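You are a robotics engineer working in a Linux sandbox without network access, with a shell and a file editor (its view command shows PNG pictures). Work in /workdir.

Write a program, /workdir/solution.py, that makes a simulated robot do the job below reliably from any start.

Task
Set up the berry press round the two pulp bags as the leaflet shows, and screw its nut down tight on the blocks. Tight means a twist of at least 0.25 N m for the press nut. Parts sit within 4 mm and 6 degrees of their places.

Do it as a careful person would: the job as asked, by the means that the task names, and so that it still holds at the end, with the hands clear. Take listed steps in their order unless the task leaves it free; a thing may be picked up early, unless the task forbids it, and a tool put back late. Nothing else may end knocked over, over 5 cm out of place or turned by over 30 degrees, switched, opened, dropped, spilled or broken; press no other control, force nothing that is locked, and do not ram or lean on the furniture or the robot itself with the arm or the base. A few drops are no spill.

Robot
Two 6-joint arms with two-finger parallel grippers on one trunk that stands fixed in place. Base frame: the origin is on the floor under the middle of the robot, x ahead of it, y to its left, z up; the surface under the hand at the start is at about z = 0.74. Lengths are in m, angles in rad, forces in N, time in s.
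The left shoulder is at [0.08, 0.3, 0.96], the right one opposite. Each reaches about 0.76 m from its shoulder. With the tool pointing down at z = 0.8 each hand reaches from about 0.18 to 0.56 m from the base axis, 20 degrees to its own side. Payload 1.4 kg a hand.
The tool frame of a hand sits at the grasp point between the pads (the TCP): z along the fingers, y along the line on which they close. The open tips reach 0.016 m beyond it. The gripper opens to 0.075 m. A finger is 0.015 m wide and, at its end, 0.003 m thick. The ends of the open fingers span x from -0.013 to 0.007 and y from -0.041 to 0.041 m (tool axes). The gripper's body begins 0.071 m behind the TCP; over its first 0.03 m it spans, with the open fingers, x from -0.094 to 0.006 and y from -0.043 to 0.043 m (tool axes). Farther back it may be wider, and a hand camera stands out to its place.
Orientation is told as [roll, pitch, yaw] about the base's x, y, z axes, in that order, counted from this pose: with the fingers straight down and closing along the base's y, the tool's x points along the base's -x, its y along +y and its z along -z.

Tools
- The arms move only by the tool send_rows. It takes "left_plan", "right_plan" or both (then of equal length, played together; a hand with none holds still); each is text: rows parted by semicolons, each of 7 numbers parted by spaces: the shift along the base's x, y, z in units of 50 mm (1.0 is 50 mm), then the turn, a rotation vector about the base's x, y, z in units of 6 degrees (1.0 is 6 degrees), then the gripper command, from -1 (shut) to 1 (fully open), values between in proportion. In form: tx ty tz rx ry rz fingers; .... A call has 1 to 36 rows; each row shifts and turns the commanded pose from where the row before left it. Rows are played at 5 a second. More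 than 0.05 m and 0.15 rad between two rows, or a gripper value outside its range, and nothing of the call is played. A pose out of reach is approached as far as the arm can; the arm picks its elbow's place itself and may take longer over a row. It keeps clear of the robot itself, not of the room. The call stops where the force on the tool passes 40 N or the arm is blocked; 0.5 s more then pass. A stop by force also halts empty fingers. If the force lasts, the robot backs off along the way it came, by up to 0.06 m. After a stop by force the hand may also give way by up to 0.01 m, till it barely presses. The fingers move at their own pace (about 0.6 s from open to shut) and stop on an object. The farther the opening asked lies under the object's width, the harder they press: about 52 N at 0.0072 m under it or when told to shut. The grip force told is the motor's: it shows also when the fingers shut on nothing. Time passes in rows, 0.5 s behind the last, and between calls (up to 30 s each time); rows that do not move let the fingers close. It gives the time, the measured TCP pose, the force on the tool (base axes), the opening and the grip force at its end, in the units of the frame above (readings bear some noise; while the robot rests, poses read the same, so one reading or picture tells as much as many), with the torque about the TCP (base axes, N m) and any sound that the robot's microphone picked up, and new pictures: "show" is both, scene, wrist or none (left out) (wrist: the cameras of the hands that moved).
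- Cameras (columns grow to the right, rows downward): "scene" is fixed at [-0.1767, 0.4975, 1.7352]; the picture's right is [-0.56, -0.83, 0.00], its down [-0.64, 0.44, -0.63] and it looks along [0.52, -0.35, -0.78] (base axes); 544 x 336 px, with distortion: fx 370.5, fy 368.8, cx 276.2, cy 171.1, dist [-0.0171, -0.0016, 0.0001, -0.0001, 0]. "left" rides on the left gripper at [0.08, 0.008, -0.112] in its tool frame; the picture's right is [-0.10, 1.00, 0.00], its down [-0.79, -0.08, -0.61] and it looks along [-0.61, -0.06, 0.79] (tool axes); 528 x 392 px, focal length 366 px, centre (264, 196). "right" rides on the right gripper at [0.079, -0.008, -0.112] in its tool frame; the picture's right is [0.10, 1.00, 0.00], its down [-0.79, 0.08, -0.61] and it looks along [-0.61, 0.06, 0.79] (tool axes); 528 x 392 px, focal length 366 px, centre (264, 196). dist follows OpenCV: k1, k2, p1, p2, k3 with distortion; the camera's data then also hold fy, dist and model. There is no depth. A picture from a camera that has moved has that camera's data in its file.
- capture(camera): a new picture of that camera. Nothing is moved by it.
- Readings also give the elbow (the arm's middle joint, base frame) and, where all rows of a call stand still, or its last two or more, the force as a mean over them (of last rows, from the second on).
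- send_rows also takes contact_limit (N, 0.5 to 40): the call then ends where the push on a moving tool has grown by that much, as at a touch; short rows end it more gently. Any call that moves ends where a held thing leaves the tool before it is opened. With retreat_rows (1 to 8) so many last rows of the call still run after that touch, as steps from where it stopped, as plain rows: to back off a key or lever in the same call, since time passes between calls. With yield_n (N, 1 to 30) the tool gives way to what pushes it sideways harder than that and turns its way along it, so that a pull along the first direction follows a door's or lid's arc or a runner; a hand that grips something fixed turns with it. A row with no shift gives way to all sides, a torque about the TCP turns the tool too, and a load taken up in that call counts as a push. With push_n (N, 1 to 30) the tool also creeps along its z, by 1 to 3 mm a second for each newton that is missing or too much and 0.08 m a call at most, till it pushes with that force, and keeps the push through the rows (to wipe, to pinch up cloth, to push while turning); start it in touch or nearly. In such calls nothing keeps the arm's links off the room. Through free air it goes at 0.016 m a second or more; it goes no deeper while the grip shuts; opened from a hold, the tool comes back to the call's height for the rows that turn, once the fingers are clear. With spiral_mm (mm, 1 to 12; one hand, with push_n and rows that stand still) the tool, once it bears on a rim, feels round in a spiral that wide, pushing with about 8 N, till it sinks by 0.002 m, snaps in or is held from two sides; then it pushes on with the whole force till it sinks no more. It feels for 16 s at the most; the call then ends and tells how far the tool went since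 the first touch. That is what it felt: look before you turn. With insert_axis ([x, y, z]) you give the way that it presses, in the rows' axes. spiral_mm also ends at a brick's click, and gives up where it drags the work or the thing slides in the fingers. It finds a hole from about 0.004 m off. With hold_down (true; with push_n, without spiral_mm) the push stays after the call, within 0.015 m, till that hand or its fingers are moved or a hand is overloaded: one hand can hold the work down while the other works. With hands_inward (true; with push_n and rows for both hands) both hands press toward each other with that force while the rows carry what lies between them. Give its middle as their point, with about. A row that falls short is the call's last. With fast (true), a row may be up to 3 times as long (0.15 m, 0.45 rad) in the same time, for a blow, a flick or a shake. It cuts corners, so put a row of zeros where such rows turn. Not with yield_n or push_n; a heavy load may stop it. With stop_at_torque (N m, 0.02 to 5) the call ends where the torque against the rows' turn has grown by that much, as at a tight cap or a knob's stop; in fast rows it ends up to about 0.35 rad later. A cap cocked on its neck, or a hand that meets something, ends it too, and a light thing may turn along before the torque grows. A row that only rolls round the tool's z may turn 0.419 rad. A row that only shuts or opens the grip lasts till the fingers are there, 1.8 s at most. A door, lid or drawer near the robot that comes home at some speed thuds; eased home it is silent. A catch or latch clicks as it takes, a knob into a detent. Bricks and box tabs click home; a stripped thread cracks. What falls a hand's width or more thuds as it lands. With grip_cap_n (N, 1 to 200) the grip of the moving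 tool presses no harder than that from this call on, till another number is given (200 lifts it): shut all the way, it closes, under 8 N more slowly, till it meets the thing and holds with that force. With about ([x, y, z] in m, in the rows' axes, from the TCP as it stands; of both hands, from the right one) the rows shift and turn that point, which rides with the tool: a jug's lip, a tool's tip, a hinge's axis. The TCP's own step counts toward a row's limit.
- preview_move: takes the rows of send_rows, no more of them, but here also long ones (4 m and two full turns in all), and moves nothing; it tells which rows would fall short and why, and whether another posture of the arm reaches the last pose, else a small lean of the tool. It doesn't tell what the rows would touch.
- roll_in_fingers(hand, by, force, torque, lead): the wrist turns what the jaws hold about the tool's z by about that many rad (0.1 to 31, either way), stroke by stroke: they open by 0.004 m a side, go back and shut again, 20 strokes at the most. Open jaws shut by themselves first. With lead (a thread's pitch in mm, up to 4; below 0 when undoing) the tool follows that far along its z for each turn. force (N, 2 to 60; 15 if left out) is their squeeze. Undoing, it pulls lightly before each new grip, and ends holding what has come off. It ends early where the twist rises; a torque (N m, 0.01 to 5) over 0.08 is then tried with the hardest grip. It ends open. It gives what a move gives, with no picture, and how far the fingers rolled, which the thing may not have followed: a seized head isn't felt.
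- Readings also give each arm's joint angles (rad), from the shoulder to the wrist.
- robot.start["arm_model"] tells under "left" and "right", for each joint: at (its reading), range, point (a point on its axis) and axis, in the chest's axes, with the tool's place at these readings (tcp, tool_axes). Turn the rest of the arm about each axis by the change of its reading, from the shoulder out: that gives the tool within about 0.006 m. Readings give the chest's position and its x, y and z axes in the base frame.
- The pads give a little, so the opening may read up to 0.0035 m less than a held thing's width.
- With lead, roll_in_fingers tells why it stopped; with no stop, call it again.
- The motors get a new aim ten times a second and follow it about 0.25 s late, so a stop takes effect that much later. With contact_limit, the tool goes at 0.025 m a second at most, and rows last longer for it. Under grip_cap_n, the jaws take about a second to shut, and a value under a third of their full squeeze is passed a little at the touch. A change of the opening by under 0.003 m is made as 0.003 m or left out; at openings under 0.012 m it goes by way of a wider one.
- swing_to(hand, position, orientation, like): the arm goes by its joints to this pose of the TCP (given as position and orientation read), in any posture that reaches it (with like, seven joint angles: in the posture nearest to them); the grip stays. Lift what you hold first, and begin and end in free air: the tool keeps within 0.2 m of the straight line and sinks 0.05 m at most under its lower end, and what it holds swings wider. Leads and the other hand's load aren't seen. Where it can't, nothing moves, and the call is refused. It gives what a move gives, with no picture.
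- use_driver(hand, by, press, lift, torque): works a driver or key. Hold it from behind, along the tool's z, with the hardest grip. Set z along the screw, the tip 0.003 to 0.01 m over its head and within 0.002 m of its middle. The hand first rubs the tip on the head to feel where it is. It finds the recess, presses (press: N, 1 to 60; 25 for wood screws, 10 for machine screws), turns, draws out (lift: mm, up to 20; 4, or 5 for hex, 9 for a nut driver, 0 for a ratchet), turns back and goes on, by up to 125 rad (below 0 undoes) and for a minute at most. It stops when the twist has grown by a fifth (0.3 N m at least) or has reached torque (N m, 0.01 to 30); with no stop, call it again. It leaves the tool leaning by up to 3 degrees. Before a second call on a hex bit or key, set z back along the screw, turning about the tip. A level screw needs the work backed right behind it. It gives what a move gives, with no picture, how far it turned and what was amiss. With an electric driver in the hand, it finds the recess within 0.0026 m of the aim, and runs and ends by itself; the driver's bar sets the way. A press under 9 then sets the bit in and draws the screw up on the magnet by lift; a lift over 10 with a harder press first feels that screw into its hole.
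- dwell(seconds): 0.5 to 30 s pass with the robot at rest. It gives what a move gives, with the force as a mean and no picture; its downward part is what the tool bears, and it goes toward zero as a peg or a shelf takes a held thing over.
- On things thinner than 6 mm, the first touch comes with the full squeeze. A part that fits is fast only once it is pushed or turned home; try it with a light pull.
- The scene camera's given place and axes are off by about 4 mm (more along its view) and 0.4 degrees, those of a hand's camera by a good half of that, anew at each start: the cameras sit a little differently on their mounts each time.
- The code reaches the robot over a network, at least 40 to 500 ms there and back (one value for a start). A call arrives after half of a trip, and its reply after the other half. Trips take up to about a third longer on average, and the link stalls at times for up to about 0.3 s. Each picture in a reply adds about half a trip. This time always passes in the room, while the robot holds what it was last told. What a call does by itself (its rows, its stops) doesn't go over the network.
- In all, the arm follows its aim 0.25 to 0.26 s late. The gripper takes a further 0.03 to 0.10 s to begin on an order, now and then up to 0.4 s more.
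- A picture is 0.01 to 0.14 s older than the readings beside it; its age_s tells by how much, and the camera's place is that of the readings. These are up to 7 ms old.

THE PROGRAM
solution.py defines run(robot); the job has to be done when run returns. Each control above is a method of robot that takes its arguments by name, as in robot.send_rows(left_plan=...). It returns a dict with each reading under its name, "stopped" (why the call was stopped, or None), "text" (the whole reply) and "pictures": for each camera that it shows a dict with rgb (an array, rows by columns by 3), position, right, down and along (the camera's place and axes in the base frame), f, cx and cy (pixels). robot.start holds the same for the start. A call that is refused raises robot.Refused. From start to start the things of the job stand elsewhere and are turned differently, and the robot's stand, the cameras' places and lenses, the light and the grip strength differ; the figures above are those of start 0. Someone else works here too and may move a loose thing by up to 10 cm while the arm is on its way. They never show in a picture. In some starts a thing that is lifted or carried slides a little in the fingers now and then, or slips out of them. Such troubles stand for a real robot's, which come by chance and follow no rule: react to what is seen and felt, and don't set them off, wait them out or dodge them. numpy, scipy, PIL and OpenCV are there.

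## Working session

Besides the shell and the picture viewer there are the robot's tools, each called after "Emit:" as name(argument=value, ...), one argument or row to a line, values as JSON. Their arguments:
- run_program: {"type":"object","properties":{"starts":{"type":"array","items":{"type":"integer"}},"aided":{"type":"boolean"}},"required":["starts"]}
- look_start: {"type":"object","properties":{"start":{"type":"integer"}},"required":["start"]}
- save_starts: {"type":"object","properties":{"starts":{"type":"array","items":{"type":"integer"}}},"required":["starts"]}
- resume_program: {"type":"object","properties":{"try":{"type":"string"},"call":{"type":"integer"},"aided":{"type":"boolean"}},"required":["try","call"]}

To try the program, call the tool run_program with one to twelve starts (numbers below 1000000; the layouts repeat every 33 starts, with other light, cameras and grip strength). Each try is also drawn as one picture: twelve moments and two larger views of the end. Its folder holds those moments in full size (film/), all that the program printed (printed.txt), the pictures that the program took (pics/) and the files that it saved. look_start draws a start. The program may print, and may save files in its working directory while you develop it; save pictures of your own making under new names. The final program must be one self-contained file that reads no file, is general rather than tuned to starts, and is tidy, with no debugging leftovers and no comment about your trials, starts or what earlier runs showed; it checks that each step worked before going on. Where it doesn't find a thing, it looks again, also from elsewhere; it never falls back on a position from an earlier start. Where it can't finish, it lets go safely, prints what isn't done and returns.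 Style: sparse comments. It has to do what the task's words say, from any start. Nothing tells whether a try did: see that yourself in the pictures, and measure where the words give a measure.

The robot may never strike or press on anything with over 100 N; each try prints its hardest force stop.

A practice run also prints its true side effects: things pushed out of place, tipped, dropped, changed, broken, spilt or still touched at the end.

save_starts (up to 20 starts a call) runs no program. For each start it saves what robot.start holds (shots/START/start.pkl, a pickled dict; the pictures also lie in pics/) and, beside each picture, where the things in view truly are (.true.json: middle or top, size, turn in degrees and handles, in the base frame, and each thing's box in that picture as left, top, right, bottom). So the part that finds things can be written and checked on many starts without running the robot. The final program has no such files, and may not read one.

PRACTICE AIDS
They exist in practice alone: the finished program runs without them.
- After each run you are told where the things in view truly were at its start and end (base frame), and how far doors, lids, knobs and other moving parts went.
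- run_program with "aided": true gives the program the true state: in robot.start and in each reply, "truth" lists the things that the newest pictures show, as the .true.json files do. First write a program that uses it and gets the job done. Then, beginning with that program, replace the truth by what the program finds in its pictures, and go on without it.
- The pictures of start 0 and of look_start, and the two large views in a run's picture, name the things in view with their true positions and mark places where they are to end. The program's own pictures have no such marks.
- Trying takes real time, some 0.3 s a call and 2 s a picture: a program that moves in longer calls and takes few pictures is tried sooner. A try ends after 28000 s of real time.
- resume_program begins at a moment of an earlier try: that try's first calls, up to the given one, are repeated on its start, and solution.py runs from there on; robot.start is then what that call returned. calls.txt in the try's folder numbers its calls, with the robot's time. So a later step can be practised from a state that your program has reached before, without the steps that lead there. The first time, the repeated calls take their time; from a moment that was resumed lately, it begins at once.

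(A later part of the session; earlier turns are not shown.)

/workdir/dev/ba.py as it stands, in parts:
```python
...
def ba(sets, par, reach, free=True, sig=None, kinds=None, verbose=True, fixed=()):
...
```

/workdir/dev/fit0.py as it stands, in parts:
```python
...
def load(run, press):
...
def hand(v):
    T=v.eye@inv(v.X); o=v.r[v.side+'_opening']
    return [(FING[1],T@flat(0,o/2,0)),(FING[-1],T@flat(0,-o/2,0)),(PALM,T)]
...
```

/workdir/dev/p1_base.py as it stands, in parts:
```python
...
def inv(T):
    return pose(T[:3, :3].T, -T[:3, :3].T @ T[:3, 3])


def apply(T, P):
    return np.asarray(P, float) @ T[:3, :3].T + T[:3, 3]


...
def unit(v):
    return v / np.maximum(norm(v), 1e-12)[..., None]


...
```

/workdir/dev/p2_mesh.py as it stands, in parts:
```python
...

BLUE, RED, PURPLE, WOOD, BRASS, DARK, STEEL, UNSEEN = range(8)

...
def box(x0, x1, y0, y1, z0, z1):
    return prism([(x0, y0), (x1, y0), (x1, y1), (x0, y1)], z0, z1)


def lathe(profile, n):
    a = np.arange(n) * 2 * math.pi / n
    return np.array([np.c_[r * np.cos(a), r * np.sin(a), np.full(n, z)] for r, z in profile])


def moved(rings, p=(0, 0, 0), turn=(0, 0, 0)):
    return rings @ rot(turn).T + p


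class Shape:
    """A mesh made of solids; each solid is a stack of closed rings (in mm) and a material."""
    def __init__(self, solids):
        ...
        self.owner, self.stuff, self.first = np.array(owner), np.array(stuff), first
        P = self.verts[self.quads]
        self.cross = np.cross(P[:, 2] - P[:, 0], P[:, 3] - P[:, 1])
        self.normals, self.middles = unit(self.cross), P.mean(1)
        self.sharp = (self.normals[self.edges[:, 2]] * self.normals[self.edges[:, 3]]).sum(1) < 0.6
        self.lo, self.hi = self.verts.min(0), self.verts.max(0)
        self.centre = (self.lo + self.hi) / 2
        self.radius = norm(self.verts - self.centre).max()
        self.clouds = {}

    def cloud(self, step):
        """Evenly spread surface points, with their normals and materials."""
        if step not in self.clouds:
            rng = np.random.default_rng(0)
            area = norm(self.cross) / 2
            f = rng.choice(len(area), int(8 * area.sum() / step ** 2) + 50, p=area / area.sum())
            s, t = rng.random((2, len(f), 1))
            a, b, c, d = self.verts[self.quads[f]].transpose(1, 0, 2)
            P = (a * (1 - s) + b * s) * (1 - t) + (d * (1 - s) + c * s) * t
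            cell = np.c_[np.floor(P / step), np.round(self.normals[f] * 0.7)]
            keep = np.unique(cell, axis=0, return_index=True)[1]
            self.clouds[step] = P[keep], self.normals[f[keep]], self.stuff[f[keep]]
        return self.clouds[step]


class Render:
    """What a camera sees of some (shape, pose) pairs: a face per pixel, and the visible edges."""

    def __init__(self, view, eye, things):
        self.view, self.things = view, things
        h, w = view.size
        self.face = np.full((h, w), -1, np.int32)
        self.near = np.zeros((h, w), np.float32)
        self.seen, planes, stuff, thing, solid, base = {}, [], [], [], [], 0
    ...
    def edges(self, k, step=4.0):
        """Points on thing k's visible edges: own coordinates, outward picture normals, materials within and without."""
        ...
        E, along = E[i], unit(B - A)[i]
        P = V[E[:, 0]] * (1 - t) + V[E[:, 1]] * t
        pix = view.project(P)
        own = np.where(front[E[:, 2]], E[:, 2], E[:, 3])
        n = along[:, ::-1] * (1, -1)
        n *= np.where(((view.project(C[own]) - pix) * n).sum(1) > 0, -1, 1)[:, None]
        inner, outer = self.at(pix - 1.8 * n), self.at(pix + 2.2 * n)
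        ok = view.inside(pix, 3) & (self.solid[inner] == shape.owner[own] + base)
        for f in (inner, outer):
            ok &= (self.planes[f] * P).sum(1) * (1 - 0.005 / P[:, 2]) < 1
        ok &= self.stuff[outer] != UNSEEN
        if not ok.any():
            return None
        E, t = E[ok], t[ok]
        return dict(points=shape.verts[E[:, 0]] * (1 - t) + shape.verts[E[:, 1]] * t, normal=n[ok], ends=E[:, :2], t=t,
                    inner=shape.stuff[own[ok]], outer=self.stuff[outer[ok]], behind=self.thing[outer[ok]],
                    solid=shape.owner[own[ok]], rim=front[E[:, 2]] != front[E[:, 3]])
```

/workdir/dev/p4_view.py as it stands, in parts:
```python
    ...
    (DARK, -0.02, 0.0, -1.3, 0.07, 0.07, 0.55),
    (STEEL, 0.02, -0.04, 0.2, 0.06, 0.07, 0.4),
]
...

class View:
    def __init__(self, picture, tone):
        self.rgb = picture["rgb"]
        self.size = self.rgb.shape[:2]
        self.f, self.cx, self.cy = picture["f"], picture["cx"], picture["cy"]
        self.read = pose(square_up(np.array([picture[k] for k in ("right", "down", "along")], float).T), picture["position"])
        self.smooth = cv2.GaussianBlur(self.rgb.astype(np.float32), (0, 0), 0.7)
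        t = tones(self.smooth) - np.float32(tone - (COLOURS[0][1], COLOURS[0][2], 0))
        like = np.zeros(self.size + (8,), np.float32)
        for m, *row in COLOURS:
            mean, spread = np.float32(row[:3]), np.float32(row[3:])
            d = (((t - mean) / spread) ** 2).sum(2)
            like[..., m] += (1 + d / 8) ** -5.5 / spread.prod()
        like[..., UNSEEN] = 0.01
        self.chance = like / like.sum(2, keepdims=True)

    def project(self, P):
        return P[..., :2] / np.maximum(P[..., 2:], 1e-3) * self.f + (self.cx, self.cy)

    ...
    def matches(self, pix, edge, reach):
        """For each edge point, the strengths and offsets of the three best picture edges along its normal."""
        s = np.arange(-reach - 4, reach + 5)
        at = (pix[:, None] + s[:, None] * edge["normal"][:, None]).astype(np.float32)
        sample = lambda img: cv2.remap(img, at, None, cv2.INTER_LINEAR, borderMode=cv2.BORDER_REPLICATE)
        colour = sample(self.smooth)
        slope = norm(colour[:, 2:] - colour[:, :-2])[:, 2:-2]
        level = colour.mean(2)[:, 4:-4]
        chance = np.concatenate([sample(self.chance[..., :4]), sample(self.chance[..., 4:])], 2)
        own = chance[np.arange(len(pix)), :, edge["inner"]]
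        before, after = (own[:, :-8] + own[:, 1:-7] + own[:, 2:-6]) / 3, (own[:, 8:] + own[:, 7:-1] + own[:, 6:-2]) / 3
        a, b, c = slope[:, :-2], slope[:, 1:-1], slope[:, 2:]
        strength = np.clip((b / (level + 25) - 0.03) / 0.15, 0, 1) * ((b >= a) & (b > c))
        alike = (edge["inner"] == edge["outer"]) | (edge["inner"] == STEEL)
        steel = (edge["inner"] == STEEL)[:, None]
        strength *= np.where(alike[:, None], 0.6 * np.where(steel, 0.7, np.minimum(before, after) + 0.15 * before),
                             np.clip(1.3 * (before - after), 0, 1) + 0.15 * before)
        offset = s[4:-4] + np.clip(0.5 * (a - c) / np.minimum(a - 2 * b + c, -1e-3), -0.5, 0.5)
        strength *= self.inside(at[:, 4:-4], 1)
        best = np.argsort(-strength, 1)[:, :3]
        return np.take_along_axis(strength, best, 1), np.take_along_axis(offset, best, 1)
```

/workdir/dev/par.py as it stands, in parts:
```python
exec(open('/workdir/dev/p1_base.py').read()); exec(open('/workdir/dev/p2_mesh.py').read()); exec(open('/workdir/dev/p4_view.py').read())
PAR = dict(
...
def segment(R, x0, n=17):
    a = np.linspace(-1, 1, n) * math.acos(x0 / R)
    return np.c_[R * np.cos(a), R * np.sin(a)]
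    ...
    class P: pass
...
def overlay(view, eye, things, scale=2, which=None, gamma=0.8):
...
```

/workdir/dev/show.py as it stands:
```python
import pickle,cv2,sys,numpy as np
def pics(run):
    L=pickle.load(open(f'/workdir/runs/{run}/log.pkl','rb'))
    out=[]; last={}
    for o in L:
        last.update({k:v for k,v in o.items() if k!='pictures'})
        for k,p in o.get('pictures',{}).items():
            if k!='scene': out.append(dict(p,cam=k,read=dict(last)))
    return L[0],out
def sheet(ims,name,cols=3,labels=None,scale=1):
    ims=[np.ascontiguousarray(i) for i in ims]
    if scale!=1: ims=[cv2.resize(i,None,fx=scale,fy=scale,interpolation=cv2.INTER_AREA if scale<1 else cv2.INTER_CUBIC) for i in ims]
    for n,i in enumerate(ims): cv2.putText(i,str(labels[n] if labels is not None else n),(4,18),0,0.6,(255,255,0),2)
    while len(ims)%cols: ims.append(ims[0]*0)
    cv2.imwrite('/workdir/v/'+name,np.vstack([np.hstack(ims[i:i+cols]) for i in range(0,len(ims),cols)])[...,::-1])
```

View /workdir/v/a.png

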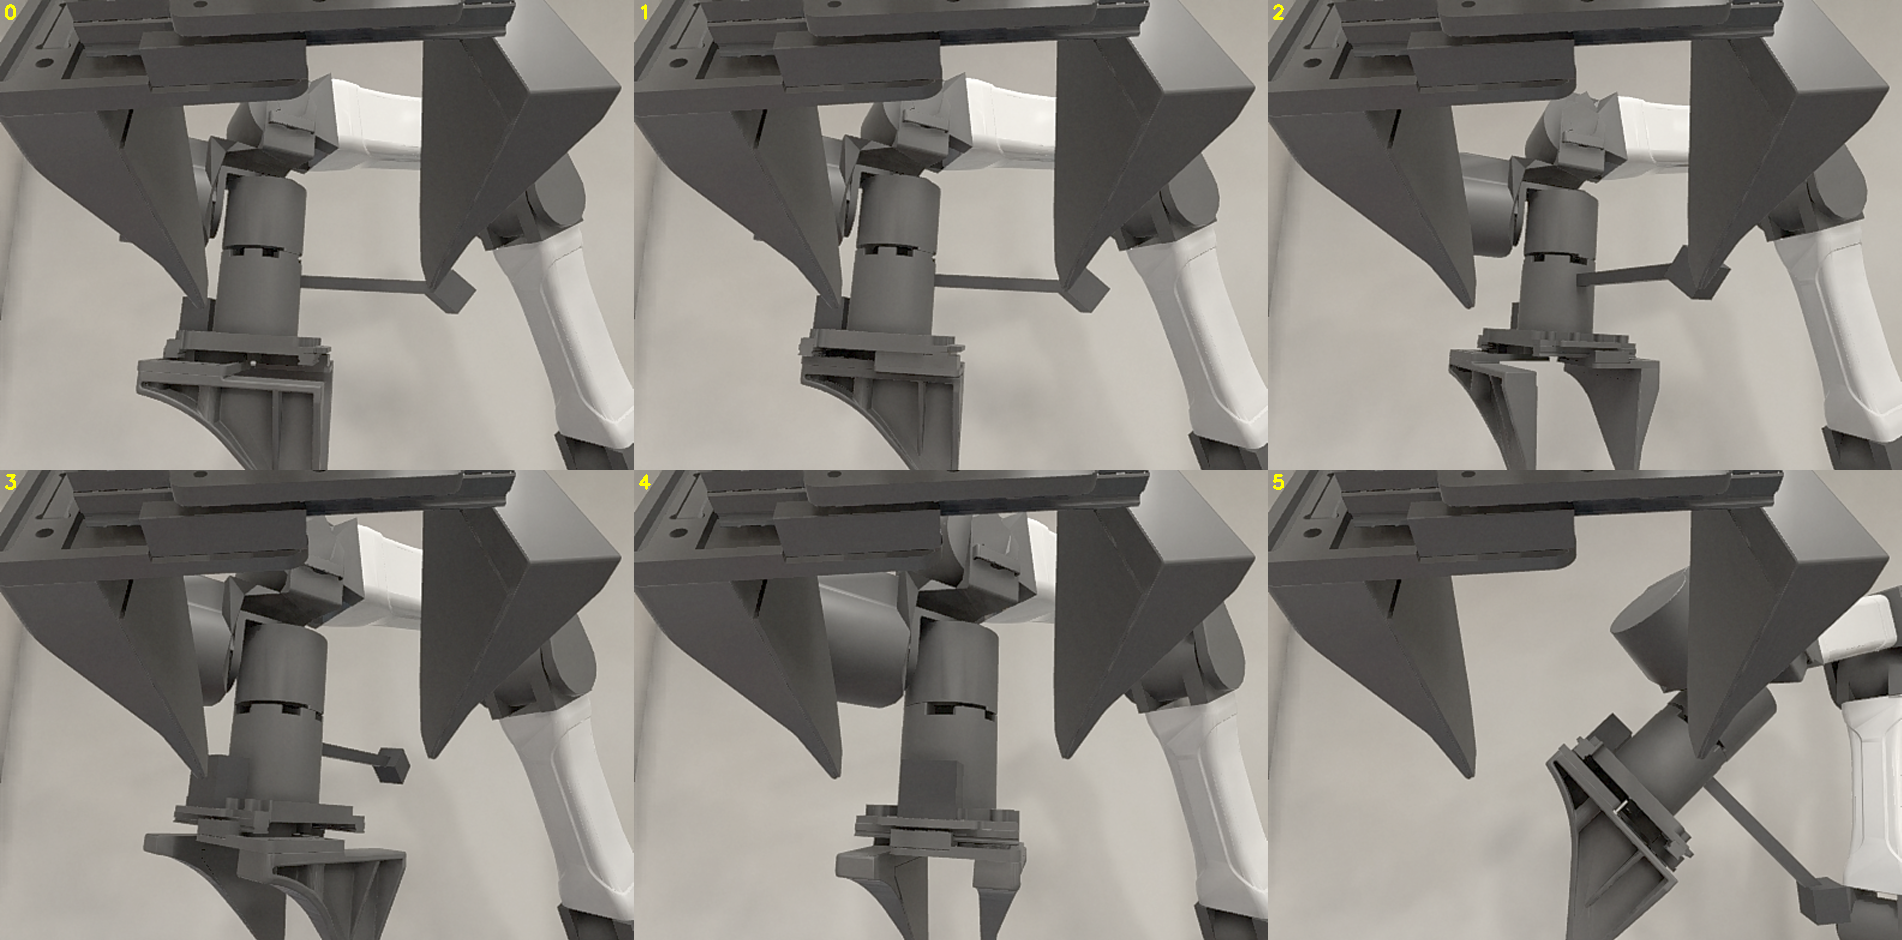

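```bash
cd /workdir/dev; cat ba2.py; cat err2.py | head -43; python - <<'EOF'
from ba import *
import par as PM
sets,par=pickle.load(open('ba2.pkl','rb'))
for s in sets:
    for v in s[1]: v.chance=v.chance.astype(np.float32)
old=PM.build
def build2(kind,d):
    if kind!='bag': return old(kind,d)
    o=segment(d['R'],d['x0']); c=np.array([d['cx'],0])
    return Shape([(np.array([np.c_[c+(o-c)*s/100,np.full(17,z)] for s,z in [(d['s0'],0.3),(d['s1'],d['z1']),(d['s2'],d['z2']),(100,d['z3']),(d['s4'],d['z4']),(d['s5'],d['z5']),(d['s6'],d['h'])]]),PURPLE)])
import ba as B; B.build=build2
par['bag']=dict(R=62.4,x0=10.6,cx=34.,s0=86.,s1=96.,z1=6.,s2=99.5,z2=16.,z3=40.,s4=97.,z4=50.,s5=90.,z5=57.,s6=70.,h=62.)
fixed=[(k,n) for k in par for n in par[k] if k!='bag']
for reach in (8,8,6,6,6,5,5,5,4,4,4,4,4,4): B.ba(sets,par,reach,True,fixed=fixed,verbose=reach==4)
print({n:round(float(x),1) for n,x in par['bag'].items()})
SH={k:build2(k,par[k]) for k in par}
V=[]
for s in sets:
  for v in s[1]:
    for o in v.objs:
        if o[0]=='bag':
            c=apply(inv(v.eye)@o[1],[0.036,0,0.03]); p=v.project(c)
            if c[2]>0 and 70<p[0]<458 and 40<p[1]<150: V.append((c[2],v))
V=[v for _,v in sorted(V,key=lambda a:a[0])][:6]
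sheet([overlay(v,v.eye,[(SH[k],T) for k,T,_ in v.objs]+hand(v),1.2)[:300] for v in V],'a.png',3)
EOF
```

```text
from ba import *
sets,par=pickle.load(open('ba.pkl','rb'))
views=[v for s in sets for v in s[1]]
for v in views: v.chance=v.chance.astype(np.float32)
for s in sets:
    for k in SIDES:
        X=[v.X for v in s[1] if v.side==k][0]
        for v in s[1]:
            if v.side==k: v.X=X
for k in par: par[k]['z0']=0.3
par['press'].update(f1=122.,spl=26.,zs=193.,ribw=1.,rs=7.,l0=80.,l1=86.,lw=12.,fz=5.)
par['block']['h']=25.75; par['half']['h']=94.7; par['board']['h']=35.75; par['nut']['h']=36.; par['holder'].update(h=27.9,sh=47.6); par['bag'].update(h=62.)
fixed=[('block','h'),('half','h'),('board','h'),('nut','h'),('holder','h'),('bag','h'),('press','ribw'),('nut','z0')]
for reach in (8,6,5,5,4,4,4,3,3,3): ba(sets,par,reach,True,fixed=fixed,sig=0.6,verbose=reach==3)
for k in par: print(k,{n:round(float(x),2) for n,x in par[k].items()})
for v in views: v.chance=v.chance.astype(np.float16)
pickle.dump((sets,par),open('/workdir/dev/ba2.pkl','wb'))
SH={k:build(k,par[k]) for k in par}
V=[views[i] for i in (3,11,18,22,47,58)]
sheet([overlay(v,v.eye,[(SH[k],T) for k,T,_ in v.objs]+hand(v),2)[:520,130:930] for v in V],'a.png',2)
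from ba import *
from kin import Chain
np.set_printoptions(linewidth=200,suppress=True)
sets,par=pickle.load(open('ba2.pkl','rb'))
D=[]
for run,s in zip(('006_start0','007_start4'),sets):
    st,_=pics(run)
    for k in SIDES:
        c=Chain(st,k); rows=[]; prev=None
        for v in s[1]:
            if v.side!=k: continue
            q=np.array(v.r[k+'_joint angles'])[Chain.J]
            T=v.read@inv(v.X); q=c.ik(T,q,margin=-1)[0]
            e=gap(T,v.eye@inv(v.X)); _,J,pts=c.fk(q)
            A=np.eye(6); A[:3,3:]=-skew(v.eye[:3,3]-T[:3,3])
            C=np.linalg.inv(A.T@v.H@A)
            R=T[:3,:3]; Jt=np.kron(np.eye(2),R)
            # gravity lever
            m=[(pts[1]*.5+pts[2]*.5,1.3,1),(pts[2]*.5+pts[3]*.5,1.0,2),(pts[4],0.8,3),(apply(T,[-.044,0,-.09]),0.8,5)]
            tau=np.array([sum(w*np.cross(p-pts[j],[0,0,-9.8])@J[3:,j] for p,w,l in m if l>=j) for j in range(6)])
            F=np.r_[v.r[k+'_contact_force'],v.r[k+'_wrist_torque']]
            rows.append(dict(e=e,C=C,J=J,Jt=Jt,q=q-c.q0,tau=tau,fr=J.T@F,T=T,base=pts[0]))
        D.append(rows)
def terms(r,model):
    out=[(r['J'],[.01]*6),(r['Jt'],[.003]*3+[.04]*3)]
    if 'gain' in model: out.append((r['J']*r['q'],[.01]*6))
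    if 'sag' in model: out.append((r['J']*r['tau'],[.003]*6))
    if 'fr' in model: out.append((r['J']*r['fr'],[.003]*3+[.02]*3))
    if 'sin' in model: out+=[(r['J']*np.sin(r['q']),[.01]*6),(r['J']*np.cos(r['q']),[.01]*6)]
    if 'base' in model:
        A=np.eye(6); A[:3,3:]=-skew(r['T'][:3,3]-r['base']); out.append((A,[.003]*3+[.01]*3))
    return np.hstack([a for a,b in out]),np.concatenate([b for a,b in out])
for model in [(),('gain',),('sag',),('base',),('fr',),('gain','sag'),('gain','base'),('gain','sag','base'),('gain','sag','sin'),('gain','sag','base','fr')]:
    res=[]
    for rows in D:
        def solve(rs):
            sg=terms(rows[0],model)[1]; H=np.diag(1/sg**2); b=0
            for r in rs:
                A,_=terms(r,model); W=np.linalg.inv(r['C']+r['J']@r['J'].T*.0015**2); H=H+A.T@W@A; b=b+A.T@W@r['e']
            return np.linalg.solve(H,b)
        for i,r in enumerate(rows): res.append(r['e']-terms(r,model)[0]@solve(rows[:i]+rows[i+1:]))
        if model in [('gain','sag')]: print((solve(rows)*1000).round(1).reshape(-1,6))
    res=np.array(res); print(model,'LOO rms mm',(res[:,:3].std(0)*1000).round(2),'deg',(res[:,3:].std(0)/DEG).round(2))
4 {'bag': np.float64(0.77), 'half': np.float64(0.68), 'block': np.float64(0.77), 'holder': np.float64(0.74), 'press': np.float64(0.63), 'board': np.float64(0.76), 'nut': np.float64(0.73)} [(array([0.4901, 0.03  ]), 0.0), (array([ 0.4902, -0.07  ]), -0.1)]
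4 {'bag': np.float64(0.77), 'half': np.float64(0.68), 'block': np.float64(0.77), 'holder': np.float64(0.74), 'press': np.float64(0.63), 'board': np.float64(0.76), 'nut': np.float64(0.73)} [(array([0.4902, 0.03  ]), 0.1), (array([ 0.4902, -0.0699]), -0.1)]
4 {'bag': np.float64(0.77), 'half': np.float64(0.68), 'block': np.float64(0.77), 'holder': np.float64(0.74), 'press': np.float64(0.63), 'board': np.float64(0.76), 'nut': np.float64(0.73)} [(array([0.4902, 0.03  ]), 0.0), (array([ 0.4902, -0.0699]), -0.1)]
4 {'bag': np.float64(0.77), 'half': np.float64(0.68), 'block': np.float64(0.77), 'holder': np.float64(0.74), 'press': np.float64(0.63), 'board': np.float64(0.76), 'nut': np.float64(0.73)} [(array([0.4902, 0.03  ]), 0.0), (array([ 0.4902, -0.0699]), -0.1)]
4 {'bag': np.float64(0.77), 'half': np.float64(0.68), 'block': np.float64(0.77), 'holder': np.float64(0.74), 'press': np.float64(0.63), 'board': np.float64(0.76), 'nut': np.float64(0.73)} [(array([0.4902, 0.03  ]), 0.0), (array([ 0.4902, -0.0699]), -0.0)]
4 {'bag': np.float64(0.77), 'half': np.float64(0.68), 'block': np.float64(0.77), 'holder': np.float64(0.74), 'press': np.float64(0.63), 'board': np.float64(0.76), 'nut': np.float64(0.73)} [(array([0.4902, 0.03  ]), 0.0), (array([ 0.4902, -0.0699]), -0.1)]
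{'R': 63.3, 'x0': 11.1, 'cx': 37.9, 's0': 81.0, 's1': 92.4, 'z1': 7.1, 's2': 97.6, 'z2': 15.2, 'z3': 38.5, 's4': 96.8, 'z4': 49.2, 's5': 90.1, 'z5': 58.1, 's6': 70.6, 'h': 62.3}
```

View /workdir/v/a.png

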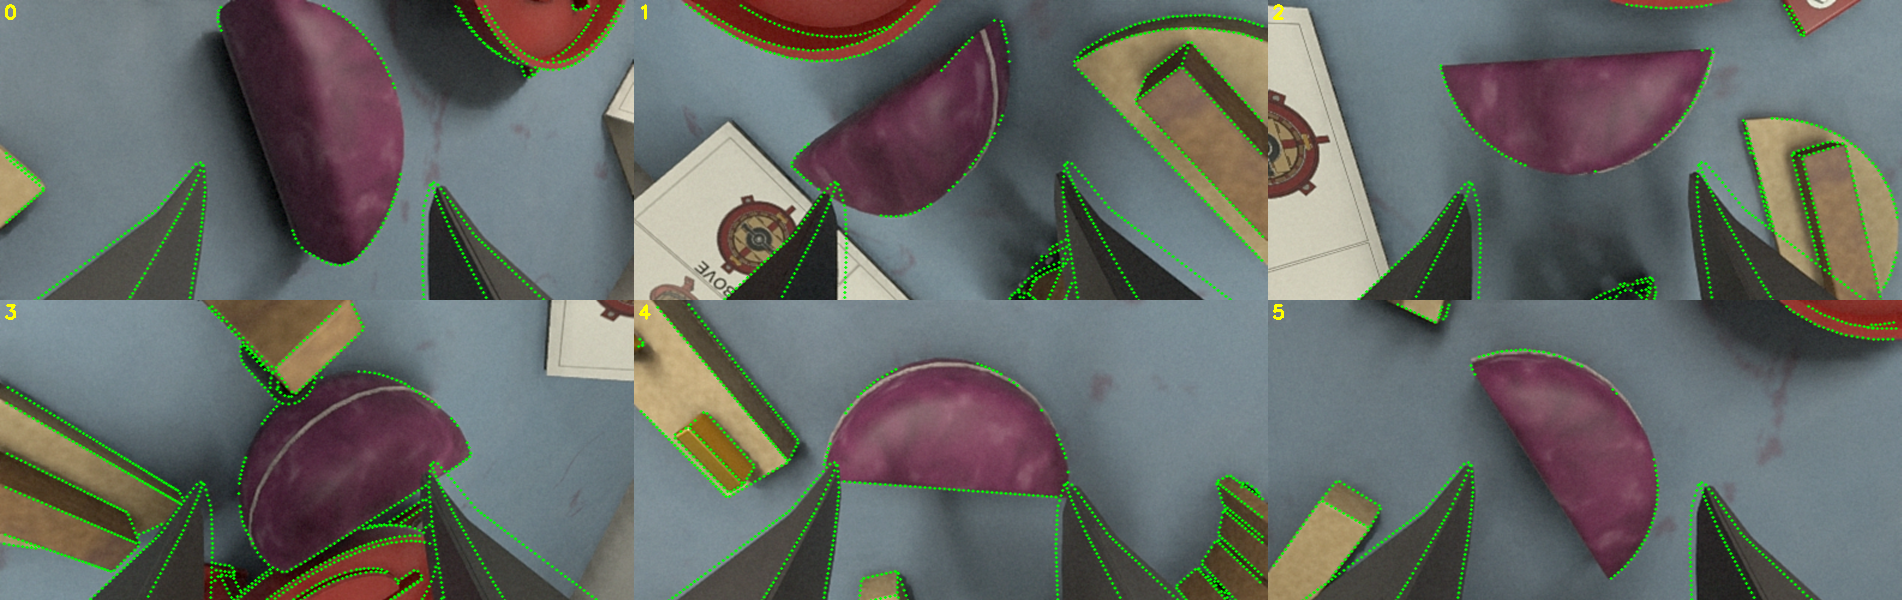

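```bash
cd /workdir/dev; python - <<'EOF'
s=open('p2_mesh.py').read()
s=s.replace("""        for f in (inner, outer):
            ok &= (self.planes[f] * P).sum(1) * (1 - 0.005 / P[:, 2]) < 1
""","""        for f in (np.where(self.solid[inner] == self.solid[outer], inner, -1), outer):
            ok &= (self.planes[f] * P).sum(1) * (1 - 0.005 / P[:, 2]) < 1
""")
open('p2_mesh.py','w').write(s)
EOF
python - <<'EOF'
from ba import *
import par as PM
sets,par=pickle.load(open('ba2.pkl','rb'))
for s in sets:
    for v in s[1]: v.chance=v.chance.astype(np.float32)
old=PM.build
def build2(kind,d):
    if kind!='bag': return old(kind,d)
    return Shape([(np.array([np.c_[segment(d['R']-d.get('r%d'%i,0),d['x0']+d.get('f%d'%i,0)),np.full(17,z)] for i,z in enumerate([0.3,6,14,28,42,52,58,d['h']])]),PURPLE)])
import ba as B; B.build=build2
par['bag']=dict(R=62.5,x0=10.6,h=62.,r0=6.,f0=6.,r1=2.5,f1=2.,r2=.6,f2=.3,r4=.1,f4=.1,r5=1.,f5=.6,r6=3.,f6=2.5,r7=11.,f7=7.)
fixed=[(k,n) for k in par for n in par[k] if k!='bag']
for reach in (8,8,6,6,6,5,5,5,4,4,4,4,4,4,4,4,4,3): B.ba(sets,par,reach,True,fixed=fixed,verbose=reach==3)
print({n:round(float(x),1) for n,x in par['bag'].items()})
SH={k:build2(k,par[k]) for k in par}
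V=[]
for s in sets:
  for v in s[1]:
    for o in v.objs:
        if o[0]=='bag':
            c=apply(inv(v.eye)@o[1],[0.036,0,0.03]); p=v.project(c)
            if c[2]>0 and 70<p[0]<458 and 40<p[1]<170: V.append((-abs(unit(v.eye[:3,:3]@c)[2])*-1+c[2],v,p))
V=sorted(V,key=lambda a:a[0])[:10]
def crop(v,p):
    im=overlay(v,v.eye,[(SH[k],T) for k,T,_ in v.objs]+hand(v),2); im=np.pad(im,((200,200),(200,200),(0,0))); x,y=(p*2).astype(int)+200
    return im[y-170:y+170,x-190:x+190]
sheet([crop(v,p) for _,v,p in V],'a.png',5)
EOF
```

```text
3 {'bag': np.float64(0.72), 'half': np.float64(0.68), 'block': np.float64(0.77), 'holder': np.float64(0.73), 'press': np.float64(0.63), 'board': np.float64(0.76), 'nut': np.float64(0.73)} [(array([0.4901, 0.03  ]), 0.0), (array([ 0.4902, -0.07  ]), -0.1)]
{'R': 62.1, 'x0': 9.8, 'h': 62.1, 'r0': 6.7, 'f0': 7.2, 'r1': 2.7, 'f1': 3.5, 'r2': 1.8, 'f2': 0.3, 'r4': 0.1, 'f4': 0.4, 'r5': 1.2, 'f5': 1.2, 'r6': 3.2, 'f6': 2.5, 'r7': 10.4, 'f7': 7.3}
```

View /workdir/v/a.png

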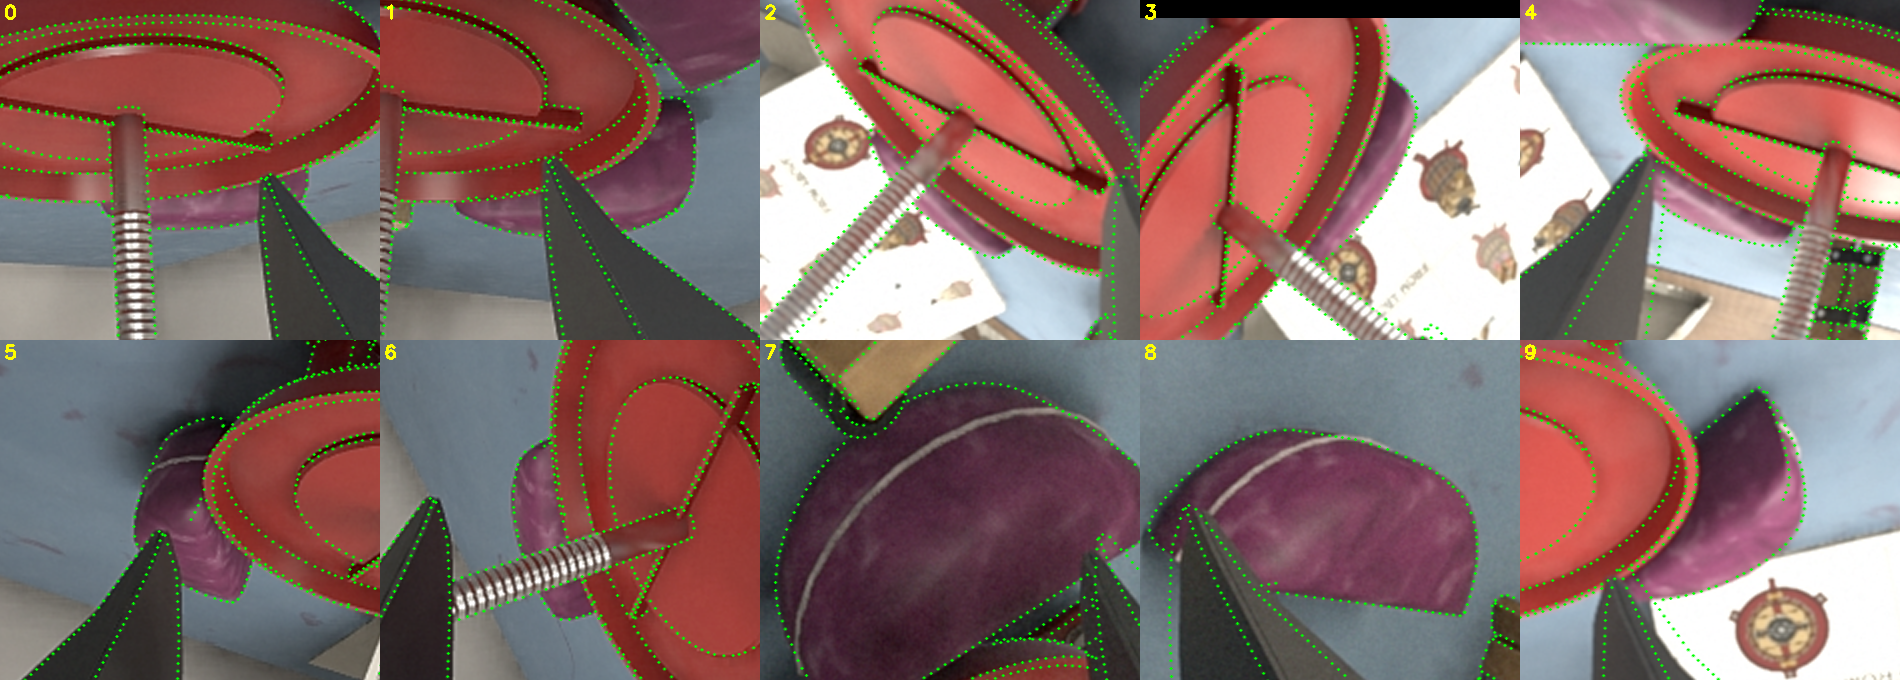

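```bash
mkdir -p /workdir/src; cd /workdir/src; cat > p1_base.py <<'EOF'
"""Sets up the berry press as its leaflet shows, and screws the nut down.

Models of the parts are matched to the edges in the wrist pictures. One Kalman filter keeps the parts' poses
and the arms' calibration, and every grip and path is chosen by checking reach and clearance against them.
"""
import itertools
import math

import cv2
import numpy as np
from scipy.linalg import block_diag
from scipy.spatial import cKDTree
from scipy.spatial.transform import Rotation

MM = 1e-3
DEG = math.pi / 180
TABLE = 0.74
SIDES = ("left", "right")
X, Y, UP = np.eye(3)
DOWN = np.diag([-1.0, 1.0, -1.0])


class Trouble(Exception):
    pass


# ---------------------------------------------------------------- geometry

def rot(v):
    v = np.array(v, float)
    return Rotation.from_rotvec(v.reshape(-1, 3)).as_matrix().reshape(v.shape + (3,))


def turn(axis, angle):
    return rot(np.multiply.outer(angle, axis))


def rotvec(R):
    return Rotation.from_matrix(R.reshape(-1, 3, 3)).as_rotvec().reshape(R.shape[:-1])


def pose(R=np.eye(3), p=(0, 0, 0)):
    T = np.zeros(np.broadcast_shapes(R.shape[:-2], np.shape(p)[:-1]) + (4, 4))
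    T[..., :3, :3], T[..., :3, 3], T[..., 3, 3] = R, p, 1
    return T


def flat(x, y, z, yaw=0.0):
    return pose(turn(UP, yaw), np.stack(np.broadcast_arrays(x, y, z), -1))


def inv(T):
    R = T[..., :3, :3].swapaxes(-1, -2)
    return pose(R, -(R @ T[..., :3, 3:])[..., 0])


def apply(T, P):
    return P @ T[..., :3, :3].swapaxes(-1, -2) + (T[..., :3, 3] if np.ndim(P) == 1 else T[..., None, :3, 3])


def shifted(T, d):
    return pose(T[..., :3, :3], T[..., :3, 3] + d)


def nudged(T, d):
    return pose(rot(d[..., 3:]) @ T[..., :3, :3], T[..., :3, 3] + d[..., :3])


def gap(A, B):
    """The shift and turn that take pose A to pose B."""
    return np.concatenate([B[..., :3, 3] - A[..., :3, 3], rotvec(B[..., :3, :3] @ A[..., :3, :3].swapaxes(-1, -2))], -1)


def between(A, B, count):
    return nudged(A, np.linspace(0, 1, count)[:, None] * gap(A, B))


def yaw_of(T):
    return math.atan2(T[1, 0], T[0, 0])


def lean_of(T):
    return math.acos(np.clip(T[2, 2], -1, 1))


def wrap(a):
    return (a + math.pi) % (2 * math.pi) - math.pi


def norm(v):
    return np.linalg.norm(v, axis=-1)


def unit(v):
    return v / np.maximum(norm(v), 1e-12)[..., None]


def carried(arm):
    """Takes a twist about one point to the same twist about a point `arm` away."""
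    A = np.eye(6)
    A[:3, 3:] = np.cross(arm, np.eye(3))
    return A


def spread(shift, angle):
    return np.diag(np.r_[np.broadcast_to(shift, 3) * MM, np.broadcast_to(angle, 3) * DEG] ** 2)
EOF
python - <<'EOF'
s=open('../dev/p2_mesh.py').read()
s=s.replace("BLUE, RED, PURPLE, WOOD, BRASS, DARK, STEEL, UNSEEN = range(8)","BLUE, RED, PURPLE, WOOD, BRASS, DARK, WHITE, UNSEEN, STEEL = range(9)")
s=s.replace("""def moved(rings, p=(0, 0, 0), turn=(0, 0, 0)):
    return rings @ rot(turn).T + p""","""def moved(rings, p=(0, 0, 0), degrees=(0, 0, 0)):
    return rings @ rot(np.multiply(degrees, DEG)).T + p""")
s=s.replace("        self.clouds = {}\n","        self.clouds, self.tree = {}, None\n")
s=s.replace("""        return self.clouds[step]

""","""        return self.clouds[step]

    def distance(self, P, far):
        if self.tree is None:
            self.tree = cKDTree(self.cloud(max(1.2 * MM, self.radius / 70))[0], balanced_tree=False)
        d = np.full(P.shape[:-1], far)
        near = ((P > self.lo - far) & (P < self.hi + far)).all(-1)
        d[near] = np.minimum(self.tree.query(P[near], eps=0.1, distance_upper_bound=far)[0], far)
        return d

""")
open('p2_mesh.py','w').write(s)
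EOF
cat > p3_shapes.py <<'EOF'


# ---------------------------------------------------------------- the things (mm)
# Half-round parts have their origin at the middle of their circle and bulge toward +x.

FLOOR, PLATFORM, SPINDLE_TOP = 38.5, 42.2, 193.0
BAG_HEIGHT, BOARD_HEIGHT, BLOCK_HEIGHT = 62.0, 36.0, 26.0
SOCKET = np.array([11.5, 83.2, 79.5])
STAVES = (np.arange(8) - 3.5) * 22.0
HANDLE_HEIGHT = 26.2


def segment(radius, chord, z):
    a = np.linspace(-1, 1, 17) * math.acos(chord / radius)
    return np.c_[radius * np.cos(a), radius * np.sin(a), np.full(17, z)]


def press_solids():
    yield lathe([(97.2, 34.2), (105.1, 54), (100.9, 54), (100.7, FLOOR)], 48), RED
    yield lathe([(63.8, FLOOR), (63.8, PLATFORM)], 40), RED
    yield box(-81.5, 81.5, -1.2, 1.2, FLOOR, 47.8), RED
    yield lathe([(7.5, PLATFORM), (7.5, SPINDLE_TOP - 4), (5.6, SPINDLE_TOP)], 16), STEEL
    yield moved(lathe([(7.8, 0), (7.8, 24.7)], 16), (-103.8, 0, 38.8), (0, -106, 0)), RED
    for a in (0, 120, 240):
        yield moved(box(78, 121.1, -13.9, 13.9, 0, 6.4), degrees=(0, 0, a)), RED
        yield moved(box(78, 88.4, -10.9, 10.9, 6.4, 34.2), degrees=(0, 0, a)), RED


def bag_solids():
    profile = [(7, 0.3), (3, 6), (0.8, 14), (0, 28), (0.2, 42), (1.2, 52), (3, 58), (9, BAG_HEIGHT)]
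    yield np.array([segment(62.1 - inset, 9.9 + inset, z) for inset, z in profile]), PURPLE


def half_solids():
    for a in STAVES:
        yield moved(box(66.2, 74.8, -10.5, 10.5, 0.5, 94.7), degrees=(0, 0, a)), WOOD
    for z in (14.2, 66.3):
        section = np.array([(74.8, 0, z), (77.7, 0, z), (77.7, 0, z + 12.1), (74.8, 0, z + 12.1)])
        yield np.array([moved(section, degrees=(0, 0, a)) for a in np.linspace(-85.4, 85.4, 17)]), DARK
    for sign in (-1, 1):
        yield moved(lathe([(6.8, -19.8), (6.8, 0), (4.6, 0), (4.6, -19)], 16), SOCKET * (1, sign, 1)), DARK


def board_solids():
    yield np.array([segment(63.1, 8.9, z) for z in (0.5, 14)]), WOOD
    yield box(25.4, 42.6, -40.7, 40.7, 14, 35.8), WOOD


def staple_solids():
    yield box(-16.3, 16.3, -4.4, 4.4, 24, 43.8), BRASS
    for x in (-SOCKET[0], SOCKET[0]):
        yield moved(lathe([(2.5, 0), (2.5, 24)], 10), (x, 0, 0)), BRASS


def nut_solids():
    yield lathe([(34.1, 0.3), (34.1, 5.9)], 32), DARK
    yield lathe([(16.9, 5.9), (16.9, 36), (8.2, 36), (8.2, 7)], 24), DARK
    ball = [(8.3 * math.cos(a * DEG), 53 + 8.3 * math.sin(a * DEG)) for a in (-25, 0, 25, 50, 75)]
    for a in (-90, 90):
        yield moved(lathe([(5, 16), (5, 46.4)] + ball, 12), (0, 0, HANDLE_HEIGHT), (0, a, 0)), DARK


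def holder_solids(loaded):
    yield box(-55.9, 55.9, -20, 20, 0.4, 27.9), WOOD
    for x in (-33, 33) if loaded else ():
        yield box(x - 16.3, x + 16.3, -4.4, 4.4, 28, 47.8), BRASS


def leaflet_solids():
    yield np.array([[(x, -96, 0), (x, 96, 0), (x, 2, 265), (x, -2, 265)] for x in (-210, 210)], float), WHITE


def finger_solids(sign):
    rings = [(16, 7.5, -3, 0.2, 2), (6, 7.5, -12, 0, 4), (-12, 7.5, -25, 0.5, 7), (-40, 8, -52, 2.5, 18),
             (-53, 8.5, -74, 3.6, 23), (-62, 8.5, -92, 3.8, 23)]
    yield np.array([[(a, c, z), (a, d, z), (b, d, z), (b, c, z)] for z, a, b, c, d in rings]) * (1, sign, 1), DARK
    yield box(-92, 9, -36, 24, -72, -60) * (1, sign, 1), UNSEEN


def palm_solids():
    yield box(-94, 6, -44, 44, -88, -71), UNSEEN
    yield box(-92, -70, -16, 16, -112, -88), UNSEEN
    yield moved(lathe([(30, -192), (30, -88)], 12), (-44, 0, 0)), UNSEEN


def camera_solids(sign):
    yield moved(box(-16, 80, -4, 4, -126, -118), degrees=(0, 0, sign * 5)), UNSEEN
    yield moved(moved(box(-13, 13, -13, 13, -13, 12), degrees=(0, -37.7, 0)), (88, 0, -122), (0, 0, sign * 5.7)), UNSEEN


def wrist_solids():
    yield moved(lathe([(33, 30), (33, 90)], 12), degrees=(0, 90, 0)), UNSEEN
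    yield box(-35, 50, -38, 38, 30, 105), UNSEEN


SHAPES = {name: Shape(solids) for name, solids in dict(
    press=press_solids(), bag=bag_solids(), half=half_solids(), board=board_solids(), staple=staple_solids(),
    nut=nut_solids(), block=[(box(-54.8, 54.8, -12.8, 12.8, 0.5, 25.8), WOOD)], holder=holder_solids(False),
    loaded_holder=holder_solids(True), leaflet=leaflet_solids(),
    finger_a=finger_solids(1), finger_b=finger_solids(-1), palm=palm_solids(),
    left_camera=camera_solids(1), right_camera=camera_solids(-1), wrist=wrist_solids(),
    link=[(lathe([(42, -35), (42, 50), (34, 90), (34, 250)], 10), UNSEEN)],
    shelf=[(box(-80, 160, -420, 420, 780, 860), UNSEEN)]).items()}
EOF
cat > p5_arm.py <<'EOF'


# ---------------------------------------------------------------- the arms

BASE, OFFSET, GAIN, SAG, TOOL, MOUNT, DRIFT = (slice(i, i + 6) for i in range(0, 42, 6))
CALIBRATION_SPREAD = np.r_[[3 * MM] * 3, [0.008] * 3, [0.012] * 6, [0.008] * 6, [0.02] * 6, [3 * MM] * 3, [0.04] * 3,
                           [2.5 * MM] * 3, [0.005] * 3, 0.001, 0.0015, 0.0015, 0.003, 0.003, 0.003]


class Arm:
    """Kinematics of one arm, as it reads itself and as it truly stands (by the calibration found so far)."""

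    def __init__(self, start, side):
        model, joints = start["arm_model"][side], [0, 1, 3, 4, 5, 6]
        self.side, self.sign = side, 1 if side == "left" else -1
        self.limits, self.home = np.array(model["range"])[joints], np.array(model["at"])[joints]
        p, roll = np.array(model["point"])[joints], np.array(model["axis"][6])
        wrist = p[5] + roll * ((p[4] - p[5]) @ roll)
        self.foot = np.r_[p[0, :2], p[1, 2]] + start["chest position"]
        self.lengths = norm(p[1, :2] - p[0, :2]), norm(p[2] - p[1]), norm(p[3] - p[2]), norm(wrist - p[3])
        self.straight = self.home[2] - math.acos(unit(p[2] - p[1]) @ unit(p[3] - p[2]))
        self.wrist = np.array(model["tool_axes"]) @ (wrist - model["tcp"])
        self.limits[2, 0] = self.straight + 0.2
        self.calibration = np.zeros(42)
        self.update(start)
        self.camera = inv(self.read) @ camera_pose(start["pictures"][side])
        self.command, self.bias, self.asked, self.load = self.q.copy(), np.zeros(6), self.opening, None

    def update(self, reply):
        R = Rotation.from_euler("xyz", reply[self.side + "_orientation"]).as_matrix() @ DOWN
        self.read = pose(R, reply[self.side + "_position"])
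        self.q, self.opening = self.inverse(self.read), reply[self.side + "_opening"]

    def forward(self, q):
        """Poses of the upper arm, forearm, wrist and tool."""
        q1, q2, q3, q4, q5, q6 = np.moveaxis(q, -1, 0)
        yaw = turn(UP, q1)
        upper, fore, wrist = (yaw @ turn(Y, a) for a in (q2, q2 + q3 - self.straight, q2 + q3 + q4 - math.pi))
        tool = wrist @ turn(X, math.pi / 2 - q5) @ turn(UP, -q6) @ DOWN
        steps = np.array([yaw[..., 0], upper[..., 2], fore[..., 2], -wrist[..., 2]])
        p = self.foot + np.cumsum((steps.T * self.lengths).T, 0)
        return np.array([pose(upper, p[0]), pose(fore, p[1]), pose(wrist, p[3]), pose(tool, p[3] - tool @ self.wrist)])

    def inverse(self, T):
        out, upper, fore, drop = self.lengths
        w = apply(T, self.wrist) - self.foot
        q1 = np.arctan2(w[..., 1], w[..., 0])
        M = turn(UP, -q1) @ T[..., :3, :3] @ DOWN
        pitch = np.arctan2(M[..., 0, 2], M[..., 2, 2])
        r, z = norm(w[..., :2]) - out + drop * np.sin(pitch), w[..., 2] + drop * np.cos(pitch)
        bend = np.arccos(np.clip((r * r + z * z - upper ** 2 - fore ** 2) / (2 * upper * fore), -1, 1))
        q2, q3 = np.arctan2(r, z) - np.arctan2(fore * np.sin(bend), upper + fore * np.cos(bend)), bend + self.straight
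        return np.stack([q1, q2, q3, pitch + math.pi - q2 - q3, np.arccos(np.clip(-M[..., 1, 2], -1, 1)),
                         -np.arctan2(M[..., 1, 0], M[..., 1, 1])], -1)

    def misreading(self, q, c):
        upper, fore, wrist, tool = self.forward(q)
        weight = apply(tool, np.array([-0.044, 0, -0.08]))
        lever = [np.cross(F[..., :3, k], weight - F[..., :3, 3])[..., 2] for F, k in ((upper, 1), (fore, 1), (wrist, 1), (wrist, 0))]
        lever = np.stack([0 * lever[0]] + lever + [0.1 * tool[..., 2, 1]], -1)
        return c[..., OFFSET] + c[..., DRIFT] + c[..., GAIN] * (q - self.home) + c[..., SAG] * lever

    def ends(self, c):
        return nudged(pose(p=self.foot), c[..., BASE]) @ pose(p=-self.foot), nudged(pose(), c[..., TOOL])

    def links(self, q, c=None):
        c = self.calibration if c is None else c
        base, tool = self.ends(c)
        links = base @ self.forward(q + self.misreading(q, c))
        links[3] = links[3] @ tool
        return links

    def hand(self, q=None):
        return self.links(self.q if q is None else q)[3]

    def eye(self, q, c=None):
        c = self.calibration if c is None else c
        return self.links(q, c)[3] @ nudged(self.camera, c[..., MOUNT])

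    def reach(self, T):
        """The joint readings at which the hand truly has pose T."""
        base, tool = self.ends(self.calibration)
        q = self.inverse(inv(base) @ T @ inv(tool))
        return q - self.misreading(q - self.misreading(q, self.calibration), self.calibration)

    def slack(self, q):
        return np.minimum(q - self.limits[:, 0], self.limits[:, 1] - q).min(-1)

    def bodies(self, q, opening):
        upper, fore, wrist, tool = self.links(q)
        finger = np.multiply.outer(opening / 2, Y)
        parts = [("finger_a", tool @ pose(p=finger)), ("finger_b", tool @ pose(p=-finger)), ("palm", tool),
                 (self.side + "_camera", tool), ("wrist", wrist), ("link", fore), ("link", upper)]
        return [(SHAPES[name], T) for name, T in parts]
EOF
python - <<'EOF'
s=open('../dev/p4_view.py').read()
s=s.replace("(STEEL, 0.02","(WHITE, 0.02")
s=s.replace("""        self.read = pose(square_up(np.array([picture[k] for k in ("right", "down", "along")], float).T), picture["position"])
""","")
s=s.replace("class View:","""def camera_pose(picture):
    u, _, vt = np.linalg.svd(np.array([picture[k] for k in ("right", "down", "along")], float).T)
    return pose(u @ vt, picture["position"])


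class View:""")
s=s.replace(':, edge["inner"]]',':, np.minimum(edge["inner"], UNSEEN)]')
open('p4_view.py','w').write(s)
EOF
cat > ../dev/lib.py <<'EOF'
import glob, pickle, json, sys, time
sys.path.insert(0,'/workdir/dev')
for _f in sorted(glob.glob('/workdir/src/p[0-9]*.py')): exec(compile(open(_f).read(),_f,'exec'))
from show import pics, sheet
np.set_printoptions(linewidth=200,precision=3,suppress=True)
def overlay(view, eye, things, scale=2, gamma=0.8, solid=False):
    r = Render(view, eye, things)
    im = cv2.resize((255 * (view.rgb / 255.) ** gamma).astype(np.uint8), None, fx=scale, fy=scale, interpolation=cv2.INTER_CUBIC)
    if solid:
        m=cv2.resize(r.solid[r.face].astype(np.float32),im.shape[1::-1],interpolation=cv2.INTER_NEAREST)
        im[cv2.morphologyEx(m,cv2.MORPH_GRADIENT,np.ones((2,2)))>0]=(255,255,0)
    for k, (s, T) in enumerate(things):
        e = r.edges(k, 4.0)
        if e is None: continue
        for u, v in view.project(apply(inv(eye) @ T, e['points'])):
            cv2.circle(im, (int((u + .5) * scale * 8 - 4), int((v + .5) * scale * 8 - 4)), 7, (0, 255, 0), -1, cv2.LINE_AA, 3)
    return im
EOF
cd ../dev; cat > t1.py <<'EOF'
from lib import *
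s,P=pics('009_start0')
A={k:Arm(s,k) for k in SIDES}
for a in A.values(): print(a.q,a.home,a.lengths,a.wrist,a.straight,gap(a.hand(),a.read)*1e3, a.camera[:3,3])
ims=[]
for p in P[2:8]:
    for a in A.values(): a.update(p['read'])
    print(A['right'].q-np.array(p['read']['right_joint angles'])[[0,1,3,4,5,6]])
    v=View(p,np.array([-.17,.14,4.8])); eye=camera_pose(p)
    if not ims:
        pass
    eye=eye@pose(rot(np.array(eval(sys.argv[1]))*DEG))
    ims.append(overlay(v,eye,A['right'].bodies(A['right'].q,A['right'].opening),1.2,0.6,True)[::-1,::-1])
sheet(ims,'a.png',3)
EOF
python t1.py "[0,0,0]"
```

```text
[-0.001  0.471  1.618  1.045  1.562  0.011] [ 0.002  0.471  1.62   1.044  1.58  -0.01 ] (np.float64(0.020000249998437525), np.float64(0.26399662876635377), np.float64(0.25229064588287853), np.float64(0.07399164020680897)) [-0.044  0.    -0.166] 0.23997025729284083 [-0.  0.  0. -0.  0. -0.] [ 0.079  0.008 -0.111]
[-0.001  0.47   1.623  1.04   1.564 -0.008] [-0.002  0.471  1.621  1.041  1.564 -0.008] (np.float64(0.020000000000000004), np.float64(0.26399827650952573), np.float64(0.252236912445423), np.float64(0.07402501069177919)) [-0.044  0.    -0.166] 0.24026315483309602 [0. 0. 0. 0. 0. 0.] [ 0.08  -0.008 -0.111]
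[ 0.     0.001  0.    -0.001 -0.     0.   ]
[ 0.     0.001 -0.001  0.001 -0.001  0.001]
[-0.001  0.001  0.001 -0.002 -0.     0.001]
[0.001 0.    0.    0.001 0.001 0.   ]
[ 0.001  0.003 -0.003  0.002 -0.     0.   ]
[ 0.     0.001 -0.001 -0.    -0.     0.   ]
```

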